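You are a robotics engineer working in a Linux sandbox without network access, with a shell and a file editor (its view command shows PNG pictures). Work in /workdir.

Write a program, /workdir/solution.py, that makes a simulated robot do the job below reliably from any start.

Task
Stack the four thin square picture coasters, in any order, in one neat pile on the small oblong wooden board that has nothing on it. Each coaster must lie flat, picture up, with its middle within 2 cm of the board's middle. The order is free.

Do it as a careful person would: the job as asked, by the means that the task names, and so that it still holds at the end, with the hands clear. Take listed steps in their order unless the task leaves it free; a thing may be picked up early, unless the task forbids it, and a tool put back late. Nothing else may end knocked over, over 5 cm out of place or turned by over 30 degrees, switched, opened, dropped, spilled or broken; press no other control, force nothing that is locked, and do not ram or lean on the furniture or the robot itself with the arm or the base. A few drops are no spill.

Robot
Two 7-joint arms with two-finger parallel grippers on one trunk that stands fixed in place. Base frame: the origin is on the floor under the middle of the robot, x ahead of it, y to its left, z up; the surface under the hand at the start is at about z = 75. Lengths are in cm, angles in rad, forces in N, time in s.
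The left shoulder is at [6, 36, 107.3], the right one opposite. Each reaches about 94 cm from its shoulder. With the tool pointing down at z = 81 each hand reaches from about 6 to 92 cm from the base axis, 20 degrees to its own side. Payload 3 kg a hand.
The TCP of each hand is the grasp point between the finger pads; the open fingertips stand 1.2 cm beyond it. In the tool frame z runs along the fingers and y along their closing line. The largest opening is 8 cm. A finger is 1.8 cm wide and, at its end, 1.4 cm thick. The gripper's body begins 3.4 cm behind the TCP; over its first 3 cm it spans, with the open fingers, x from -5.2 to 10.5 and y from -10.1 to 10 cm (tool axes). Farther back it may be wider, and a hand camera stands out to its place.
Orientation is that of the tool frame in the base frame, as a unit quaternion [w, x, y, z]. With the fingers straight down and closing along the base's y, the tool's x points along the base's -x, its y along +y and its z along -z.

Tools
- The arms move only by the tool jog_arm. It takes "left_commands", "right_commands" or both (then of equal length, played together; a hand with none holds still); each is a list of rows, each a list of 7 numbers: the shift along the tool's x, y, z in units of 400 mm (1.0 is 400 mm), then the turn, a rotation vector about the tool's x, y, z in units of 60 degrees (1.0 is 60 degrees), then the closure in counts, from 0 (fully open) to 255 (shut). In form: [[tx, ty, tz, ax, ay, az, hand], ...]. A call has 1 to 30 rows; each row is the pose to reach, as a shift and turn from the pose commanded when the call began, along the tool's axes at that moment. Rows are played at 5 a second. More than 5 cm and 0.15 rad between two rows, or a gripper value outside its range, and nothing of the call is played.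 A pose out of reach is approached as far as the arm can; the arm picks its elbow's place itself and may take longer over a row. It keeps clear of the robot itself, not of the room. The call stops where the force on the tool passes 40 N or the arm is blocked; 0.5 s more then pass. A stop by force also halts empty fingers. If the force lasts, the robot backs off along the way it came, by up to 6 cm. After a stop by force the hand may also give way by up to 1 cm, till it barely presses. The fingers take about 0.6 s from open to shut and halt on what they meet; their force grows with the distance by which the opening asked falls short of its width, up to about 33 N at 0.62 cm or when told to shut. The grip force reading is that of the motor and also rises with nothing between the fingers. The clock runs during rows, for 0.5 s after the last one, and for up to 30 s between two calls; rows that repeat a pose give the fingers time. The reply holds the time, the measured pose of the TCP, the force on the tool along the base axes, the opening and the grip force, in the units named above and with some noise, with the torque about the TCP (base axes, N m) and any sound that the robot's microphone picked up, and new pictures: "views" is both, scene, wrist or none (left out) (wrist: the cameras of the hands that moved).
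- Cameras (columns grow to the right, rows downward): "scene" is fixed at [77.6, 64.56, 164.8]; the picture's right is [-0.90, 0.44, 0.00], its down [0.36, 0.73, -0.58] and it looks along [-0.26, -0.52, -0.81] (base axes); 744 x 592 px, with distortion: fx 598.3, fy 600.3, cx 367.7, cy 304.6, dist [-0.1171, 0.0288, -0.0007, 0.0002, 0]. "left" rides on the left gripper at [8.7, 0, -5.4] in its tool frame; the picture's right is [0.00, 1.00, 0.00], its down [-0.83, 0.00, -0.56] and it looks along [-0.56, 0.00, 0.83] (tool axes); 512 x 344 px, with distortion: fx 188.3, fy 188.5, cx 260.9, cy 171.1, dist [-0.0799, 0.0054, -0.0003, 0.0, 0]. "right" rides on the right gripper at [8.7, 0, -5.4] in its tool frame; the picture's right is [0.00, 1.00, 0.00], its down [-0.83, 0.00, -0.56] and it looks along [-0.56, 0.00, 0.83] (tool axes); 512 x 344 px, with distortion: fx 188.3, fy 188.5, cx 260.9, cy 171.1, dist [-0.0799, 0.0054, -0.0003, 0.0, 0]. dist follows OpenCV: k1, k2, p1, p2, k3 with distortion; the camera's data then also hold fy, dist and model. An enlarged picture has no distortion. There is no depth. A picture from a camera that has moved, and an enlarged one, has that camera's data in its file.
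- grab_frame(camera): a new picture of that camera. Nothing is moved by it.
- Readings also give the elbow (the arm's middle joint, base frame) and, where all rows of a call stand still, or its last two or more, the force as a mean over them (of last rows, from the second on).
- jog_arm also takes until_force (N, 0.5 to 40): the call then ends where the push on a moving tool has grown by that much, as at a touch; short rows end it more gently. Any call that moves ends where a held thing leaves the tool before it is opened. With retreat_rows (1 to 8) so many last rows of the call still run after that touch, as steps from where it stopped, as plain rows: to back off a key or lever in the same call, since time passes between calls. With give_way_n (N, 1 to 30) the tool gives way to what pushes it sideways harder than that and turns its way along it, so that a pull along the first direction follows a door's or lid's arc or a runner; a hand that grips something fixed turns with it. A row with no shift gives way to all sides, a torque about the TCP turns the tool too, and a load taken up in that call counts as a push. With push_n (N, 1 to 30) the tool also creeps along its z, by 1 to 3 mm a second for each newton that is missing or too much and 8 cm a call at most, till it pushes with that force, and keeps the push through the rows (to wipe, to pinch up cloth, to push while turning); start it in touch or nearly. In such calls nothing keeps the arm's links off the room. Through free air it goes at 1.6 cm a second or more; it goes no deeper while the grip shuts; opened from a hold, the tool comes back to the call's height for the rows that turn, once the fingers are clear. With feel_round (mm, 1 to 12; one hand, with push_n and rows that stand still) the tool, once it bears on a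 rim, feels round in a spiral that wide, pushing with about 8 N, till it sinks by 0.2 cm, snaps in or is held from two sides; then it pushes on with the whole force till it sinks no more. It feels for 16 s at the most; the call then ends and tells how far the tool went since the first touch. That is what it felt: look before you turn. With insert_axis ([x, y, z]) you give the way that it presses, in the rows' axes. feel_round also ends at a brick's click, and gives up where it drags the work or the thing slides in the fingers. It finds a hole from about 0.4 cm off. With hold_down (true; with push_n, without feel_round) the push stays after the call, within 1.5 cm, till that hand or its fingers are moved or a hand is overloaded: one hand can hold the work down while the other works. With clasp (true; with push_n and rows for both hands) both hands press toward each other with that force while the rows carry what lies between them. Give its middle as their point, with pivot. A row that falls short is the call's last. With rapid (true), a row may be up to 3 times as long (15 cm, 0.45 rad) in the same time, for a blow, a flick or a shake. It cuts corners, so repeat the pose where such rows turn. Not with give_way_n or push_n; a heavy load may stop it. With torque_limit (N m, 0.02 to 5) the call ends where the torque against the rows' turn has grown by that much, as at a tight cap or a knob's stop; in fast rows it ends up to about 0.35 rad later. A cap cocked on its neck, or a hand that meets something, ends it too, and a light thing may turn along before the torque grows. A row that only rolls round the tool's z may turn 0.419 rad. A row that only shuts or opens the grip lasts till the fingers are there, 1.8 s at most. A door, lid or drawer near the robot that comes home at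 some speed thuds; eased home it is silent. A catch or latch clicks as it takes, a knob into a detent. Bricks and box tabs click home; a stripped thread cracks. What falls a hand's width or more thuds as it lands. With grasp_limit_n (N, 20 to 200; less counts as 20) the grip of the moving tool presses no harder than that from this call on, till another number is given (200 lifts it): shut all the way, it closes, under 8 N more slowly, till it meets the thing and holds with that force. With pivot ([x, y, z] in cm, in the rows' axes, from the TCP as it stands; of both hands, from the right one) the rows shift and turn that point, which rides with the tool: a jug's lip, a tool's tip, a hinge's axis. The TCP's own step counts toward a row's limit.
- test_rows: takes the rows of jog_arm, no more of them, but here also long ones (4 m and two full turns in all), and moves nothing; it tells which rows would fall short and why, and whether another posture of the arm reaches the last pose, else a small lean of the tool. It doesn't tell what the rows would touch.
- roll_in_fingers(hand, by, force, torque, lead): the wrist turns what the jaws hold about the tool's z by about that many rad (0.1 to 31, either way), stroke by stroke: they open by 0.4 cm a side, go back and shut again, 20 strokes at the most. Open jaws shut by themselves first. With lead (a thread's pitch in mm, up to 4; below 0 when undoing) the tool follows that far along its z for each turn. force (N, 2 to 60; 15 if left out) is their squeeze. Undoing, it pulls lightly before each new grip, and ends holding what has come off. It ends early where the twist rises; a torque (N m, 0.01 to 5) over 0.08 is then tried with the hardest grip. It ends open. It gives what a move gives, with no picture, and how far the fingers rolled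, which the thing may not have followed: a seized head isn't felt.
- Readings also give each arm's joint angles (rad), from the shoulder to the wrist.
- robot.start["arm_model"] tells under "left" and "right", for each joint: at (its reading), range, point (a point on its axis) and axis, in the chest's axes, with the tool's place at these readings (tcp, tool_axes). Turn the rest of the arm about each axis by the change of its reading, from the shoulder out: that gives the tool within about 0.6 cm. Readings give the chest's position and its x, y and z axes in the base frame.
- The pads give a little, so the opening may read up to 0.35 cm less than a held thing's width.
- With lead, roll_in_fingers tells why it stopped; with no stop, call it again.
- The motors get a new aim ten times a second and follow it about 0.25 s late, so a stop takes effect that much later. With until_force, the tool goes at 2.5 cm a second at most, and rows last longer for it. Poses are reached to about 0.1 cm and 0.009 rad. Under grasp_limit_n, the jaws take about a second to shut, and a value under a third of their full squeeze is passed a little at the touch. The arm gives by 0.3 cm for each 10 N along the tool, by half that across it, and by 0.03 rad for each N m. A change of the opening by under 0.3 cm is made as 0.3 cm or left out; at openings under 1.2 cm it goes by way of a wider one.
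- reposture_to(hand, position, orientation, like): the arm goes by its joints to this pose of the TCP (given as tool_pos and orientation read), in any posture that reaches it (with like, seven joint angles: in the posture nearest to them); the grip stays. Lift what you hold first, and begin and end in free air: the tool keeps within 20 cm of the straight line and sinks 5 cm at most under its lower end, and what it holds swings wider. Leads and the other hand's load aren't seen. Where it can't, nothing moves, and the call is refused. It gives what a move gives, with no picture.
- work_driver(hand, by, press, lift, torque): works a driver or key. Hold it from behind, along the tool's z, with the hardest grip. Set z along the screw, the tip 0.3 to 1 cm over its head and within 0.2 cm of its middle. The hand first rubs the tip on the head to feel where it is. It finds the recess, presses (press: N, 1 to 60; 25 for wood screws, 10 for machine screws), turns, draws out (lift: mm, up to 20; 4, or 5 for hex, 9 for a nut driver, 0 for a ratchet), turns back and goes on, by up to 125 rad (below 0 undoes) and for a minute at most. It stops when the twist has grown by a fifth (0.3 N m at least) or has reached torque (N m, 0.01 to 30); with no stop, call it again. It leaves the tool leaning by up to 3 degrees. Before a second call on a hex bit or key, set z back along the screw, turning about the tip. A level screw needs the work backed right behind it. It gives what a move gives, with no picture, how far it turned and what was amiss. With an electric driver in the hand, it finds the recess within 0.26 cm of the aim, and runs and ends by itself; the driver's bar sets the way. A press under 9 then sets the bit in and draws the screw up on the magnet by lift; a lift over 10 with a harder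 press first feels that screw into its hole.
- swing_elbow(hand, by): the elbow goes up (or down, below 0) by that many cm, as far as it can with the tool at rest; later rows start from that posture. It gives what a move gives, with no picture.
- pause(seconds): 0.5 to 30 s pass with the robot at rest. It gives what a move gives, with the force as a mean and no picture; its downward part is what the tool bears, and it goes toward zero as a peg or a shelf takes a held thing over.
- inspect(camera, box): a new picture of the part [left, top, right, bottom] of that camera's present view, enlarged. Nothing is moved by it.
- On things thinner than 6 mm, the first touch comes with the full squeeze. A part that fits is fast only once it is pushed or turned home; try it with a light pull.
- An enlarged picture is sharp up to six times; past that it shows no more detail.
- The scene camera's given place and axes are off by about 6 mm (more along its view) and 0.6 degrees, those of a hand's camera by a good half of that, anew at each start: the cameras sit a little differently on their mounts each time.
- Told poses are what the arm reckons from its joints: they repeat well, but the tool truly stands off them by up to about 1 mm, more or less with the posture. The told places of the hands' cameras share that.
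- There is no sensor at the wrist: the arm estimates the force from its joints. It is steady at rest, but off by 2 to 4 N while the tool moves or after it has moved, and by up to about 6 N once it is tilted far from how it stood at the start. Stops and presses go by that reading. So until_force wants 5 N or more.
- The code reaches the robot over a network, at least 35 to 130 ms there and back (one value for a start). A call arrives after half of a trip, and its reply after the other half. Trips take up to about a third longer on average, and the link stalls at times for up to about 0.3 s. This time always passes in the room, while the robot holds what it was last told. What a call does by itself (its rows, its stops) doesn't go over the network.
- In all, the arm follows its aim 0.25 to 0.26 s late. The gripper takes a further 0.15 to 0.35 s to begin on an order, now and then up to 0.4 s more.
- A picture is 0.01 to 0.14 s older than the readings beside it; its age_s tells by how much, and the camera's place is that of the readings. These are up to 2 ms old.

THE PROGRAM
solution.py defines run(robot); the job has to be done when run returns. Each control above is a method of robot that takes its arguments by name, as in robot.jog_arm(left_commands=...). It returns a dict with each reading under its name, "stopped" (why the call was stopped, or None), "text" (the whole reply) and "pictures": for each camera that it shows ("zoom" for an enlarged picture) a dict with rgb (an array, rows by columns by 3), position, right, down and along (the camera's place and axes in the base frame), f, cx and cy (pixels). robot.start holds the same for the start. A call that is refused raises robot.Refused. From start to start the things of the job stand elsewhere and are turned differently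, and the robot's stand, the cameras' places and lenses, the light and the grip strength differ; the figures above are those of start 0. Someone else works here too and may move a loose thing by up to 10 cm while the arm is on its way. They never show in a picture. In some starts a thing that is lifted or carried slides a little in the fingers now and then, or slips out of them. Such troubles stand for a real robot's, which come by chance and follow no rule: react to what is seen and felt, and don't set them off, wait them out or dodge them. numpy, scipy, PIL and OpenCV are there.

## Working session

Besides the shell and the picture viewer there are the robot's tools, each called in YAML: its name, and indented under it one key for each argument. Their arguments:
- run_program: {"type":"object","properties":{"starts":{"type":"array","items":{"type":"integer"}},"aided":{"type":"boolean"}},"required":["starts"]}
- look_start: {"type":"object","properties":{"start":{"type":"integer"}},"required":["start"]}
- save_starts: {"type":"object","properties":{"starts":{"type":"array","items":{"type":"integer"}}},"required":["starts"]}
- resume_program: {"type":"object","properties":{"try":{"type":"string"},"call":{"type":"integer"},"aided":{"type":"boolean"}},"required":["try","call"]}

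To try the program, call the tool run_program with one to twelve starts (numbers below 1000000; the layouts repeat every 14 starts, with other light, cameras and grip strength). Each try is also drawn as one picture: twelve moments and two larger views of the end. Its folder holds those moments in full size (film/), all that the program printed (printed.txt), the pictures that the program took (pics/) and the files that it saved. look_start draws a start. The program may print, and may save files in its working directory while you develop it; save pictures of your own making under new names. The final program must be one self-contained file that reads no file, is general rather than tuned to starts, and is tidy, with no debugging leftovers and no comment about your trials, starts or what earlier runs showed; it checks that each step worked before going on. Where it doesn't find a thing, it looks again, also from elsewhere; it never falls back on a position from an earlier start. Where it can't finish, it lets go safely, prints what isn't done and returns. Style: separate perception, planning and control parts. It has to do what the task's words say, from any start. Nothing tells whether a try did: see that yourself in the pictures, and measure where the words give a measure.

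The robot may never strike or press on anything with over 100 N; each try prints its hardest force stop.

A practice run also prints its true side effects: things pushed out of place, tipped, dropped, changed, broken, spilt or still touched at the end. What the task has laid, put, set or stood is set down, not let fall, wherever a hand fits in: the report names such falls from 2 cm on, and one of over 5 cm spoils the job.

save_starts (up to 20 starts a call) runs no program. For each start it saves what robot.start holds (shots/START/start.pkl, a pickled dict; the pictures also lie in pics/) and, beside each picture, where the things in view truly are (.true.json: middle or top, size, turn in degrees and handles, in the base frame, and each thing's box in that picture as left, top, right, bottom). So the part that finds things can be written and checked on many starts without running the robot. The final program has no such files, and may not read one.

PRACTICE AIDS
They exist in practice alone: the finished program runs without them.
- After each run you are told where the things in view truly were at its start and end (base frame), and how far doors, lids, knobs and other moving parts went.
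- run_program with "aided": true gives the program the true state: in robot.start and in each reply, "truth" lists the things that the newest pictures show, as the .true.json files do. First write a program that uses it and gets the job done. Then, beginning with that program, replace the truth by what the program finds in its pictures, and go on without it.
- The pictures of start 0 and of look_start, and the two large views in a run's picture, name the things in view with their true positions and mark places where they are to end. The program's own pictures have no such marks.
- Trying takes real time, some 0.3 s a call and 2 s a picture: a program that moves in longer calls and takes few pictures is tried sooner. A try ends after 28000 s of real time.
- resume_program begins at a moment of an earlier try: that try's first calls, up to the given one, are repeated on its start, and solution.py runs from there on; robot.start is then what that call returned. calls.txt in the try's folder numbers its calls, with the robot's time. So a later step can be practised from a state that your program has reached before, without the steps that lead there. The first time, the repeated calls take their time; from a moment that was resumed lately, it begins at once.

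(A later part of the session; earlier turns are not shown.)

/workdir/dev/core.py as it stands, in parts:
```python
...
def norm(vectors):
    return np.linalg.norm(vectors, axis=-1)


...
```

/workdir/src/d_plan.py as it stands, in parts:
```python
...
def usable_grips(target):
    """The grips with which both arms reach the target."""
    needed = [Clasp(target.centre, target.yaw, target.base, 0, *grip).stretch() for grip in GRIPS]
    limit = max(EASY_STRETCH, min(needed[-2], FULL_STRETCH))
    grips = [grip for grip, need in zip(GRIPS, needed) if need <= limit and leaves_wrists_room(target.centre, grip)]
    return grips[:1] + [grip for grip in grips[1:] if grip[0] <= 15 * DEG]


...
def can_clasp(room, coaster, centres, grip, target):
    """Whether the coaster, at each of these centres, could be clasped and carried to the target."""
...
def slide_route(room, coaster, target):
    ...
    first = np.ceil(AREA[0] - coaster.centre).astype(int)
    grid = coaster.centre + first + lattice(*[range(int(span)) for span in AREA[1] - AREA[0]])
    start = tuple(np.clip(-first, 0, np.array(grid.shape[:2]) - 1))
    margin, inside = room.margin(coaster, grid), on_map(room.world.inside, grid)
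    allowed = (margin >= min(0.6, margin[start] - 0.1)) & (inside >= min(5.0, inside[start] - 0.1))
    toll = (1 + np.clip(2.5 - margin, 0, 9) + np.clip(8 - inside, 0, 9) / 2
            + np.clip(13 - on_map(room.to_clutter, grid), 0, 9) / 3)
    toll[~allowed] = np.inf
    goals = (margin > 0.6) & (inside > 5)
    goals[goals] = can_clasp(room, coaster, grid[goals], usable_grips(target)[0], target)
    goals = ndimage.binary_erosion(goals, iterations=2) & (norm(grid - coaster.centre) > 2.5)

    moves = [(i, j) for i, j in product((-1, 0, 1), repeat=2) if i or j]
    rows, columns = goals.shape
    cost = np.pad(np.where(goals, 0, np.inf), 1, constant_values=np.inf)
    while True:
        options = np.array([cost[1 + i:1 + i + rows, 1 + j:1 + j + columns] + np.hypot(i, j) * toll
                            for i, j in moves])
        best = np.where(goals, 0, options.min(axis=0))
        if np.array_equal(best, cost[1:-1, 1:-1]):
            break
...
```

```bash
cat > dev/build.sh <<'E'
#!/bin/sh
cd /workdir; cat src/[a-f]_*.py > dev/core.py
if [ "$1" = final ]; then cp dev/core.py solution.py; else cat dev/core.py src/z_debug.py > solution.py; fi
python3 -m py_compile solution.py; wc -l dev/core.py
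E
chmod +x dev/build.sh; dev/build.sh
cat > dev/t4.py <<'E'
import sys,time,pickle,os; sys.path.insert(0,'dev')
from core import *
from fake import *
np.set_printoptions(precision=1,suppress=True,linewidth=200)
def worlds():
    if not os.path.exists('dev/worlds.pkl'):
        W={}
        for d in sorted(glob.glob('runs/007_*')):
            reps,truth,_=load007(d); w=World(); w.survey([v for r in reps[:4] for v in w.views(r)]); W[int(d[-2:])%14]=w
        pickle.dump(W,open('dev/worlds.pkl','wb'))
    return pickle.load(open('dev/worlds.pkl','rb'))
def simulate(w,P=print):
    aims=dict(REST)
    for it in range(30):
        if not w.loose: return True
        t0=time.time(); target=pile_target(w)
        if target is None: P('  NO TARGET'); return False
        rooms=[(Room(w,c),c) for c in w.loose]; rooms.sort(key=lambda p:norm(p[1].centre-target.centre))
        got=next(((c,cl) for r,c in rooms for cl in clasp_plans(r,c,target)),None)
        if got:
            c,cl=got; P('  clasp',c.centre,round(cl.yaw/DEG),'lean',round(cl.lean/DEG),cl.back,'->',target.centre,round(target.yaw/DEG)); w.loose.remove(c); w.pile.append(target); aims=dict(REST); continue
        routes=[(slide_route(r,c,target),r,c) for r,c in rooms]; t1=time.time()
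        got=next(((c,s,ro) for ro,r,c in sorted((r for r in routes if r[0] is not None),key=lambda r:len(r[0])) for s in slide_plans(r,c,first_leg(r,c,ro),aims)),None)
        if not got: P('  STUCK',[(c.centre,ro is not None) for ro,r,c in routes]); return False
        c,s,ro=got; P('  slide',c.centre,s.hand,yaw_and_tilt(s.hand,s.rotation)/DEG,'spot',s.spot,'shift',s.shift,'goal',ro[-1],'%.1f %.1f'%(t1-t0,time.time()-t1))
        c.centre=c.centre+s.shift*0.95; aims=dict(REST); aims[s.hand]=pressing(s,c.centre,86)
    return False
if __name__=='__main__':
    for k,w in sorted(worlds().items()):
        print('L',k,w.board.centre,w.missing); simulate(w)
E
python3 dev/t4.py
```

```text
1067 dev/core.py
L 0 [59.2  4.6] 0
  clasp [ 56.5 -13.6] -28 lean 0 1.4 -> [59.2  4.6] 13
  slide [71.6 29.8] left [ 29.    7.8 -75. ] spot [0. 0.] shift [-11.  -5.] goal [60.6 24.8] 0.7 0.3
  clasp [61.2 25. ] -18 lean 0 1.4 -> [59.2  4.6] 13
  slide [ 79.8 -17.6] right [-14.1 -14.1 135. ] spot [0. 0.] shift [-14.   2.] goal [ 65.8 -15.6] 0.5 0.3
  clasp [ 66.5 -15.7] -3 lean 0 1.4 -> [59.2  4.6] 13
  slide [54.6 44.6] left [ 20.   0. -90.] spot [0.3 1.6] shift [  0. -16.] goal [54.6 25.6] 0.2 0.3
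  slide [54.6 29.4] left [ 20.   0. -90.] spot [0. 0.] shift [ 0. -4.] goal [54.6 25.4] 0.2 0.3
  clasp [54.6 25.6] -10 lean 0 1.4 -> [59.2  4.6] 13
L 1 [82.4 -5.9] 0
  clasp [53.8 -1.6] -5 lean 20 3.6 -> [82.4 -5.9] -11
  slide [56.  20.3] left [ 20.   0. -90.] spot [0. 0.] shift [-2. -2.] goal [54.  18.3] 0.8 0.3
  clasp [54.1 18.4] -13 lean 20 3.6 -> [82.4 -5.9] -11
  slide [ 47.9 -16.5] right [-20.   0.  90.] spot [0. 0.] shift [6. 0.] goal [ 53.9 -16.5] 0.5 0.3
  clasp [ 53.6 -16.5] -21 lean 20 3.6 -> [82.4 -5.9] -11
  slide [ 80.2 -24.6] right [-17.3 -10.  120. ] spot [0. 0.] shift [-10.   5.] goal [ 70.2 -19.6] 0.3 0.3
  clasp [ 70.7 -19.8] -20 lean 20 3.6 -> [82.4 -5.9] -11
L 3 [57.8  7.3] 0
  clasp [62.3 -9.3] 20 lean 0 1.4 -> [57.8  7.3] 19
  clasp [78.5  6.1] -4 lean 10 3.0 -> [57.8  7.3] 19
  slide [ 60.9 -36.3] right [-20.   0.  90.] spot [0. 0.] shift [-2. 11.] goal [ 58.9 -25.3] 0.5 0.3
  clasp [ 59.  -25.9] 22 lean 0 1.4 -> [57.8  7.3] 19
  slide [61.7 45. ] left [ 20.   0. -90.] spot [-0.5  1.6] shift [ -7. -14.] goal [54.7 25. ] 0.3 0.3
  slide [55.  31.7] left [ 20.   0. -90.] spot [0. 0.] shift [-1. -6.] goal [54.  25.7] 0.3 0.3
  clasp [54.1 26. ] 19 lean 0 1.4 -> [57.8  7.3] 19
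L 4 [79.6 -6.7] 0
  slide [46.5  1.4] left [ 20.   0. -90.] spot [0. 0.] shift [4. 2.] goal [50.5  3.4] 1.1 0.5
  clasp [50.3  3.3] -10 lean 15 3.4 -> [79.6 -6.7] 10
  slide [ 45.3 -11. ] right [-20.   0.  90.] spot [0. 0.] shift [5. 0.] goal [ 50.3 -11. ] 0.8 0.3
  clasp [ 50.1 -11. ] -1 lean 15 3.4 -> [79.6 -6.7] 10
  slide [ 61.  -26.3] right [-20.   0.  90.] spot [0. 0.] shift [-4.  3.] goal [ 57.  -23.3] 0.6 0.2
  clasp [ 57.2 -23.4] 3 lean 15 3.4 -> [79.6 -6.7] 10
  slide [40.9 26.9] left [ 20.   0. -90.] spot [0. 0.] shift [ 9. -1.] goal [49.9 25.9] 0.3 0.3
  clasp [49.4 25.9] -7 lean 15 3.4 -> [79.6 -6.7] 10
L 5 [59.3 -1.4] 0
  clasp [52.2 18.6] -8 lean 0 1.4 -> [59.3 -1.4] 16
  clasp [ 63.3 -27.4] -22 lean 15 3.4 -> [59.3 -1.4] 16
  slide [ 86.6 -17.7] right [-15. -26. 150.] spot [-1.6  0.4] shift [-15.   3.] goal [ 61.6 -16.7] 0.5 0.2
  clasp [ 72.4 -14.9] -13 lean 10 3.0 -> [59.3 -1.4] 16
  slide [87.2  6.1] left [  -7.8  -29.  -195. ] spot [-0.8  1.5] shift [-14.   6.] goal [61.2 16.1] 0.2 0.3
  clasp [73.9 11.8] 27 lean 15 3.4 -> [59.3 -1.4] 16
L 6 [52.  2.] 0
  slide [ 46.8 -29.7] right [-20.   0.  90.] spot [0. 0.] shift [3. 4.] goal [ 49.8 -25.7] 1.0 0.2
  clasp [ 49.7 -25.9] -28 lean 0 1.4 -> [52.  2.] -3
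  slide [52.  40.8] left [ 20.   0. -90.] spot [0.4 1.6] shift [  0. -15.] goal [52.  25.8] 0.8 0.3
  clasp [52.  26.6] -15 lean 0 1.4 -> [52.  2.] -3
  slide [ 63.5 -41.3] right [-14.1 -14.1 135. ] spot [0. 0.] shift [-7.  9.] goal [ 56.5 -25.3] 0.5 0.3
  slide [ 56.9 -32.7] right [-14.1 -14.1 135. ] spot [0. 0.] shift [-1.  7.] goal [ 55.9 -25.7] 0.5 0.2
  clasp [ 55.9 -26.1] -10 lean 0 1.4 -> [52.  2.] -3
  slide [88.2 20.2] left [   0.  -30. -180.] spot [0. 0.] shift [-15.  -3.] goal [57.2 17.2] 0.2 0.3
  slide [73.9 17.3] left [   0.  -20. -180.] spot [0. 0.] shift [-16.   0.] goal [56.9 17.3] 0.2 0.3
  clasp [58.7 17.3] 44 lean 0 1.4 -> [52.  2.] -3
L 8 [83.7  3.7] 0
  clasp [ 66.8 -14.7] -21 lean 20 3.6 -> [83.7  3.7] -37
  slide [47.8 22.3] left [ 20.   0. -90.] spot [0. 0.] shift [6. 0.] goal [53.8 22.3] 0.8 0.3
  clasp [53.5 22.3] -38 lean 20 3.6 -> [83.7  3.7] -37
  slide [45.4 38.1] left [ 20.   0. -90.] spot [-1.1  1.3] shift [  9. -13.] goal [54.4 25.1] 0.5 0.3
  clasp [54.  25.7] 41 lean 20 3.6 -> [83.7  3.7] -37
  slide [ 41.7 -41.7] right [-20.   0.  90.] spot [-1.6 -0.6] shift [ 9. 13.] goal [ 53.7 -25.7] 0.2 0.2
  slide [ 50.3 -29.4] right [-20.   0.  90.] spot [0. 0.] shift [4. 4.] goal [ 54.3 -25.4] 0.3 0.3
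  clasp [ 54.1 -25.6] 20 lean 20 3.6 -> [83.7  3.7] -37
L 9 [85.   0.1] 0
  clasp [64.1 -1.7] 4 lean 20 3.6 -> [85.   0.1] 15
  slide [48.3 22.4] left [ 20.   0. -90.] spot [0. 0.] shift [6. 0.] goal [54.3 22.4] 0.8 0.3
  clasp [54.  22.4] -31 lean 20 3.6 -> [85.   0.1] 15
  slide [ 83.6 -28.1] right [-10.  -17.3 150. ] spot [-0.3  1.6] shift [-10.  12.] goal [ 72.6 -15.1] 0.6 0.3
  slide [ 74.1 -16.7] right [-10.  -17.3 150. ] spot [0. 0.] shift [-2.  2.] goal [ 72.1 -14.7] 0.6 0.3
  clasp [ 72.2 -14.8] 11 lean 20 3.6 -> [85.   0.1] 15
  slide [ 60.7 -43.6] right [-10.   17.3  30. ] spot [ 0.8 -1.5] shift [-4. 15.] goal [ 56.7 -25.6] 0.3 0.4
  slide [ 56.9 -29.3] right [-10.   17.3  30. ] spot [0. 0.] shift [0. 4.] goal [ 56.9 -25.3] 0.3 0.3
  clasp [ 56.9 -25.5] 29 lean 20 3.6 -> [85.   0.1] 15
L 10 [52.6 12.9] 0
  clasp [ 64.6 -12.2] -12 lean 0 1.4 -> [52.6 12.9] 42
  slide [ 80.2 -14.9] right [-10.  -17.3 150. ] spot [0. 0.] shift [-8. 10.] goal [72.2 -4.9] 0.8 0.3
  clasp [72.6 -5.4] -4 lean 0 1.4 -> [52.6 12.9] 42
  slide [79.8 12.9] left [  10.   -17.3 -150. ] spot [0. 0.] shift [-11. -11.] goal [67.8  0.9] 0.6 0.2
  clasp [69.3  2.4] 42 lean 0 3.0 -> [52.6 12.9] 42
  slide [51.2 36.3] left [ 20.   0. -90.] spot [-0.7  1.5] shift [ 10. -12.] goal [69.2  2.3] 0.2 0.3
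  clasp [60.7 24.9] 25 lean 10 3.0 -> [52.6 12.9] 42
L 11 [59.2 11.2] 0
  clasp [54.  -9.7] 10 lean 0 1.4 -> [59.2 11.2] 34
  slide [68.9 -9. ] right [-19.3  -5.2 105. ] spot [0. 0.] shift [2. 5.] goal [70.9 -4. ] 0.7 0.5
  clasp [70.8 -4.2] 6 lean 0 1.4 -> [59.2 11.2] 34
  slide [91.3 29.2] left [   7.8  -29.  -165. ] spot [-2.3  0.6] shift [-11. -11.] goal [71.3 -3.8] 0.5 0.3
  slide [80.9 18.7] left [   5.2  -19.3 -165. ] spot [-0.8  1.4] shift [ -3. -15.] goal [71.9 -4.3] 0.5 0.3
  slide [78.   4.5] left [   5.2  -19.3 -165. ] spot [0. 0.] shift [-7. -9.] goal [71.  -4.5] 0.5 0.6
  clasp [71.4 -4.1] 30 lean 0 1.4 -> [59.2 11.2] 34
  slide [46.1 43.4] left [ 20.   0. -90.] spot [0. 0.] shift [13. -9.] goal [71.1 -3.6] 0.2 0.2
  slide [58.5 34.8] left [ 20.   0. -90.] spot [-1.6  0.4] shift [ 10. -11.] goal [71.5 -3.2] 0.3 0.3
  clasp [68.  24.4] -14 lean 15 3.4 -> [59.2 11.2] 34
L 12 [65.8 -0.4] 0
  clasp [ 60.  -17.2] -11 lean 0 1.4 -> [65.8 -0.4] -7
  slide [66.3 20.3] left [ 20.   0. -90.] spot [0. 0.] shift [-2. -2.] goal [64.3 18.3] 0.7 0.3
  clasp [64.4 18.4] -38 lean 0 1.4 -> [65.8 -0.4] -7
  slide [46.2 17.8] left [ 20.   0. -90.] spot [0. 0.] shift [3. 0.] goal [49.2 17.8] 0.5 0.2
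  clasp [49.1 17.8] -15 lean 0 1.4 -> [65.8 -0.4] -7
  slide [ 50.4 -32.5] right [-20.   0.  90.] spot [0. 0.] shift [0. 7.] goal [ 50.4 -25.5] 0.3 0.3
  clasp [ 50.4 -25.8] 17 lean 0 1.4 -> [65.8 -0.4] -7
L 13 [71.1 11.9] 0
  slide [ 63.1 -28.7] right [-20.   0.  90.] spot [0. 0.] shift [-3.  3.] goal [ 60.1 -25.7] 0.9 0.3
  clasp [ 60.3 -25.8] 8 lean 0 3.0 -> [71.1 11.9] 0
  slide [ 65.5 -42. ] right [-20.   0.  90.] spot [0. 0.] shift [-9. 12.] goal [ 55.5 -26. ] 0.6 0.2
  slide [ 56.9 -30.6] right [-20.   0.  90.] spot [0. 0.] shift [-1.  5.] goal [ 55.9 -25.6] 0.7 0.2
  clasp [ 56.  -25.8] -22 lean 0 3.0 -> [71.1 11.9] 0
  slide [52.3 47.7] left [ 20.   0. -90.] spot [0. 0.] shift [  3. -15.] goal [57.3 25.7] 0.4 0.3
  slide [55.1 33.5] left [ 20.   0. -90.] spot [0. 0.] shift [ 2. -8.] goal [57.1 25.5] 0.5 0.3
  clasp [57.  25.9] -31 lean 0 3.0 -> [71.1 11.9] 0
  slide [89.4 32.8] left [  15.  -26. -150.] spot [-0.1 -1.7] shift [-15.  -5.] goal [59.4 25.8] 0.2 0.3
  slide [75.2 28.1] left [  10.   -17.3 -150. ] spot [ 1.7 -0.1] shift [-15.  -2.] goal [56.2 25.1] 0.2 0.3
  clasp [60.9 26.2] -5 lean 0 3.0 -> [71.1 11.9] 0
```

```bash
cd /workdir; python3 - <<'E'
s=open('src/d_plan.py').read()
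s=s.replace('''    goals = (margin > 0.6) & (inside > 5)
    goals[goals] = can_clasp(room, coaster, grid[goals], usable_grips(target)[0], target)
    goals = ndimage.binary_erosion(goals, iterations=2) & (norm(grid - coaster.centre) > 2.5)
''','''    goals = (margin > 0.6) & (inside > 5)
    goals[goals] = np.any([can_clasp(room, coaster, grid[goals], grip, target)
                           for grip in usable_grips(target)[:3:2]], axis=0)
    goals = ndimage.binary_erosion(goals, iterations=2) & (norm(grid - coaster.centre) > 2.5)
''')
open('src/d_plan.py','w').write(s)
E
dev/build.sh
```

```text
1068 dev/core.py
```

run_program:
  starts: [0,5,8,13]

```text
start 0: the program ran to its end; ended at 554 s after 156 calls; force stops 1, the hardest at 40 N; side effects: none; picture: runs/010_start0/film.png
truly, at the start (base frame, cm): coaster middle [56.4, -13.5, 75.2], turned -118.0 degrees; fruit board middle [59.2, 4.7, 75.6], turned -78.0 degrees; coaster middle [54.8, 44.6, 75.2], turned 81.0 degrees; coaster middle [79.6, -17.5, 75.2], turned -94.0 degrees; coaster middle [71.5, 29.9, 75.2], turned -109.0 degrees; table sponge middle [78.5, -37.0, 76.7]; apple middle [82.2, 54.4, 78.9], turned 132.0 degrees; orange middle [88.4, 47.1, 79.2], turned 134.0 degrees
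truly, at the end (base frame, cm): fruit board middle [59.2, 4.7, 75.6], turned -77.0 degrees; coaster middle [59.5, 5.1, 77.4], turned 104.0 degrees; coaster middle [59.6, 5.7, 76.9], turned -77.0 degrees; coaster middle [61.3, -5.7, 76.2], turned -78.0 degrees; table sponge middle [78.5, -37.0, 76.7]; lid middle [92.0, -34.0, 84.9], turned -100.0 degrees; apple middle [82.2, 54.4, 78.9], turned 132.0 degrees; orange middle [88.4, 47.1, 79.2], turned 134.0 degrees; cream jug middle [82.6, -57.2, 81.0], turned 150.0 degrees; damson jam jar middle [92.0, -34.0, 80.1], turned -100.0 degrees; speckled bowl middle [88.2, 52.5, 79.1], turned 90.0 degrees; clementine middle [92.9, 51.9, 78.2], turned 129.0 degrees; shell dish middle [94.0, -46.0, 76.5], turned 90.0 degrees
Setback: the coaster is not on the middle of the board
Setback: the coaster is not on the middle of the board
Setback: a coaster is not where it was
Setback: the coaster is not on the middle of the board
Setback: a move ended early: stopped in row 4 (left hand): the force on the tool passed its limit at 40 N (the readings are from after the stop); the commanded pose is now the measured one
Setback: the coaster is not on the middle of the board
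0 of 4 coasters are stacked

start 5: the program ran to its end; ended at 219 s after 71 calls; force stops 0; side effects: none; picture: runs/010_start5/film.png
truly, at the start (base frame, cm): coaster middle [63.4, -27.3, 75.2], turned 159.0 degrees; fruit board middle [59.4, -1.4, 75.6], turned 16.0 degrees; coaster middle [52.3, 18.4, 75.2], turned -8.0 degrees; coaster middle [86.8, -17.6, 75.2], turned 77.0 degrees; coaster middle [87.4, 6.3, 75.2], turned 118.0 degrees; table sponge middle [78.5, -32.0, 76.7]; lid middle [92.0, -29.0, 84.9], turned -100.0 degrees
truly, at the end (base frame, cm): coaster middle [59.3, -1.4, 76.9], turned -162.0 degrees; fruit board middle [59.4, -1.4, 75.6], turned 16.0 degrees; coaster middle [59.3, -1.5, 76.4], turned 16.0 degrees; coaster middle [59.6, -1.4, 77.4], turned 107.0 degrees; coaster middle [59.5, -1.4, 77.9], turned 107.0 degrees; table sponge middle [78.5, -32.0, 76.7]; cream jug middle [82.6, -52.2, 81.0], turned 150.0 degrees; lid middle [92.0, -29.0, 84.9], turned -100.0 degrees; orange middle [88.3, 52.1, 79.2], turned 134.0 degrees; damson jam jar middle [92.0, -29.0, 80.1], turned -100.0 degrees; speckled bowl middle [88.2, 57.5, 79.1], turned 90.0 degrees; shell dish middle [94.0, -41.0, 76.5], turned 90.0 degrees
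4 of 4 coasters are stacked

start 8: the program ran to its end; ended at 349 s after 133 calls; force stops 14, the hardest at 40 N; side effects: none; picture: runs/010_start8/film.png
truly, at the start (base frame, cm): coaster middle [41.8, -41.6, 75.2], turned -70.0 degrees; fruit board middle [83.8, 3.8, 75.6], turned 143.0 degrees; coaster middle [45.4, 38.4, 75.2], turned -139.0 degrees; coaster middle [66.7, -14.7, 75.2], turned -22.0 degrees; coaster middle [47.9, 22.6, 75.2], turned 142.0 degrees; table sponge middle [68.5, -37.0, 76.7]; lid middle [82.0, -34.0, 84.9], turned -100.0 degrees; damson jam jar middle [82.0, -34.0, 80.1], turned -100.0 degrees; orange middle [78.3, 47.1, 79.2], turned 134.0 degrees; apple middle [72.2, 54.5, 78.9], turned 132.0 degrees; speckled bowl middle [78.2, 52.5, 79.1], turned 90.0 degrees
truly, at the end (base frame, cm): coaster middle [49.4, -32.0, 75.2], turned -71.0 degrees; fruit board middle [80.2, 9.0, 75.6], turned 142.0 degrees; coaster middle [83.9, 3.5, 77.4], turned 143.0 degrees; coaster middle [84.3, 3.6, 76.4], turned -42.0 degrees; coaster middle [84.0, 3.5, 76.9], turned 141.0 degrees; table sponge middle [68.5, -37.0, 76.7]; lid middle [82.0, -34.0, 84.9], turned -100.0 degrees; orange middle [78.3, 47.1, 79.2], turned 134.0 degrees; apple middle [72.2, 54.5, 78.9], turned 132.0 degrees; damson jam jar middle [82.0, -34.0, 80.1], turned -100.0 degrees; cream jug middle [72.6, -57.2, 81.0], turned 150.0 degrees; speckled bowl middle [78.2, 52.5, 79.1], turned 90.0 degrees; clementine middle [82.9, 52.0, 78.2], turned 129.0 degrees; shell dish middle [84.0, -46.0, 76.5], turned 90.0 degrees; lemon middle [82.8, 58.6, 78.5], turned 124.0 degrees; walnut middle [95.3, -43.0, 76.3], turned -117.0 degrees
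w 4 (left hand): the force on the tool passed its limit at 40 N (the readings are from after the stop); the commanded pose is now the measured one
Setback: a move ended early: stopped in row 10 (left hand): the force on the tool passed its limit at 40 N (the readings are from after the stop); the commanded pose is now the measured one
Setback: a move ended early: stopped in row 12 (left hand): the force on the tool passed its limit at 40 N (the readings are from after the stop); the commanded pose is now the measured one
Setback: a move ended early: stopped in row 21 (left hand): the force on the tool passed its limit at 40 N (the readings are from after the stop); the commanded pose is now the measured one
Setback: a move ended early: stopped in row 21 (left hand): the force on the tool passed its limit at 40 N (the readings are from after the stop); the commanded pose is now the measured one
Setback: a move ended early: out of reach
Setback: a move ended early: stopped in row 10 (right hand): the force on the tool passed its limit at 40 N (the readings are from after the stop); the commanded pose is now the measured one
Setback: a move ended early: stopped in row 8 (right hand): the force on the tool passed its limit at 40 N (the readings are from after the stop); the commanded pose is now the measured one
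Setback: a move ended early: stopped in row 5 (right hand): the force on the tool passed its limit at 40 N (the readings are from after the stop); the commanded pose is now the measured one
Setback: a move ended early: stopped in row 3 (right hand): the force on the tool passed its limit at 40 N (the readings are from after the stop); the commanded pose is now the measured one
Setback: a move ended early: stopped in row 8 (right hand): the force on the tool passed its limit at 40 N (the readings are from after the stop); the commanded pose is now the measured one
Setback: a move ended early: stopped in row 7 (right hand): the force on the tool passed its limit at 40 N (the readings are from after the stop); the commanded pose is now the measured one
Setback: a move ended early: stopped in row 18 (right hand): the force on the tool passed its limit at 40 N (the readings are from after the stop); the commanded pose is now the measured one
Setback: a move ended early: stopped in row 10 (right hand): the force on the tool passed its limit at 40 N (the readings are from after the stop); the commanded pose is now the measured one
3 of 4 coasters are stacked

start 13: the program ran to its end; ended at 611 s after 173 calls; force stops 1, the hardest at 40 N; side effects: none; picture: runs/010_start13/film.png
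truly, at the start (base frame, cm): coaster middle [65.5, -42.0, 75.2], turned 69.0 degrees; fruit board middle [71.2, 12.0, 75.6], turned 180.0 degrees; coaster middle [52.2, 48.0, 75.2], turned -120.0 degrees; coaster middle [63.2, -28.6, 75.2], turned 99.0 degrees; coaster middle [89.3, 33.0, 75.2], turned -96.0 degrees; table sponge middle [78.5, -32.0, 76.7]; lid middle [92.0, -29.0, 84.9], turned -100.0 degrees; damson jam jar middle [92.0, -29.0, 80.1], turned -100.0 degrees; cream jug middle [82.6, -52.2, 81.0], turned 150.0 degrees; shell dish middle [94.0, -41.0, 76.5], turned 90.0 degrees
truly, at the end (base frame, cm): coaster middle [71.0, 10.8, 76.9], turned 91.0 degrees; fruit board middle [71.2, 12.0, 75.6], turned 180.0 degrees; coaster middle [71.0, 10.7, 77.4], turned -91.0 degrees; coaster middle [71.0, 10.8, 76.4], turned 92.0 degrees; coaster middle [71.1, 11.3, 77.9], turned -90.0 degrees; table sponge middle [78.5, -32.0, 76.7]; cream jug middle [82.6, -52.2, 81.0], turned 150.0 degrees; lid middle [92.0, -29.0, 84.9], turned -100.0 degrees; apple middle [82.2, 59.5, 78.9], turned 132.0 degrees; orange middle [88.3, 52.1, 79.2], turned 134.0 degrees; damson jam jar middle [92.0, -29.0, 80.1], turned -100.0 degrees; speckled bowl middle [88.2, 57.5, 79.1], turned 90.0 degrees; shell dish middle [94.0, -41.0, 76.5], turned 90.0 degrees
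Setback: the coaster is not on the middle of the board
Setback: a coaster is not where it was
Setback: a move ended early: stopped in row 23 (left hand): the force on the tool passed its limit at 40 N (the readings are from after the stop); the commanded pose is now the measured one
Setback: a coaster has moved by 6.0 cm
3 of 4 coasters are stacked
```

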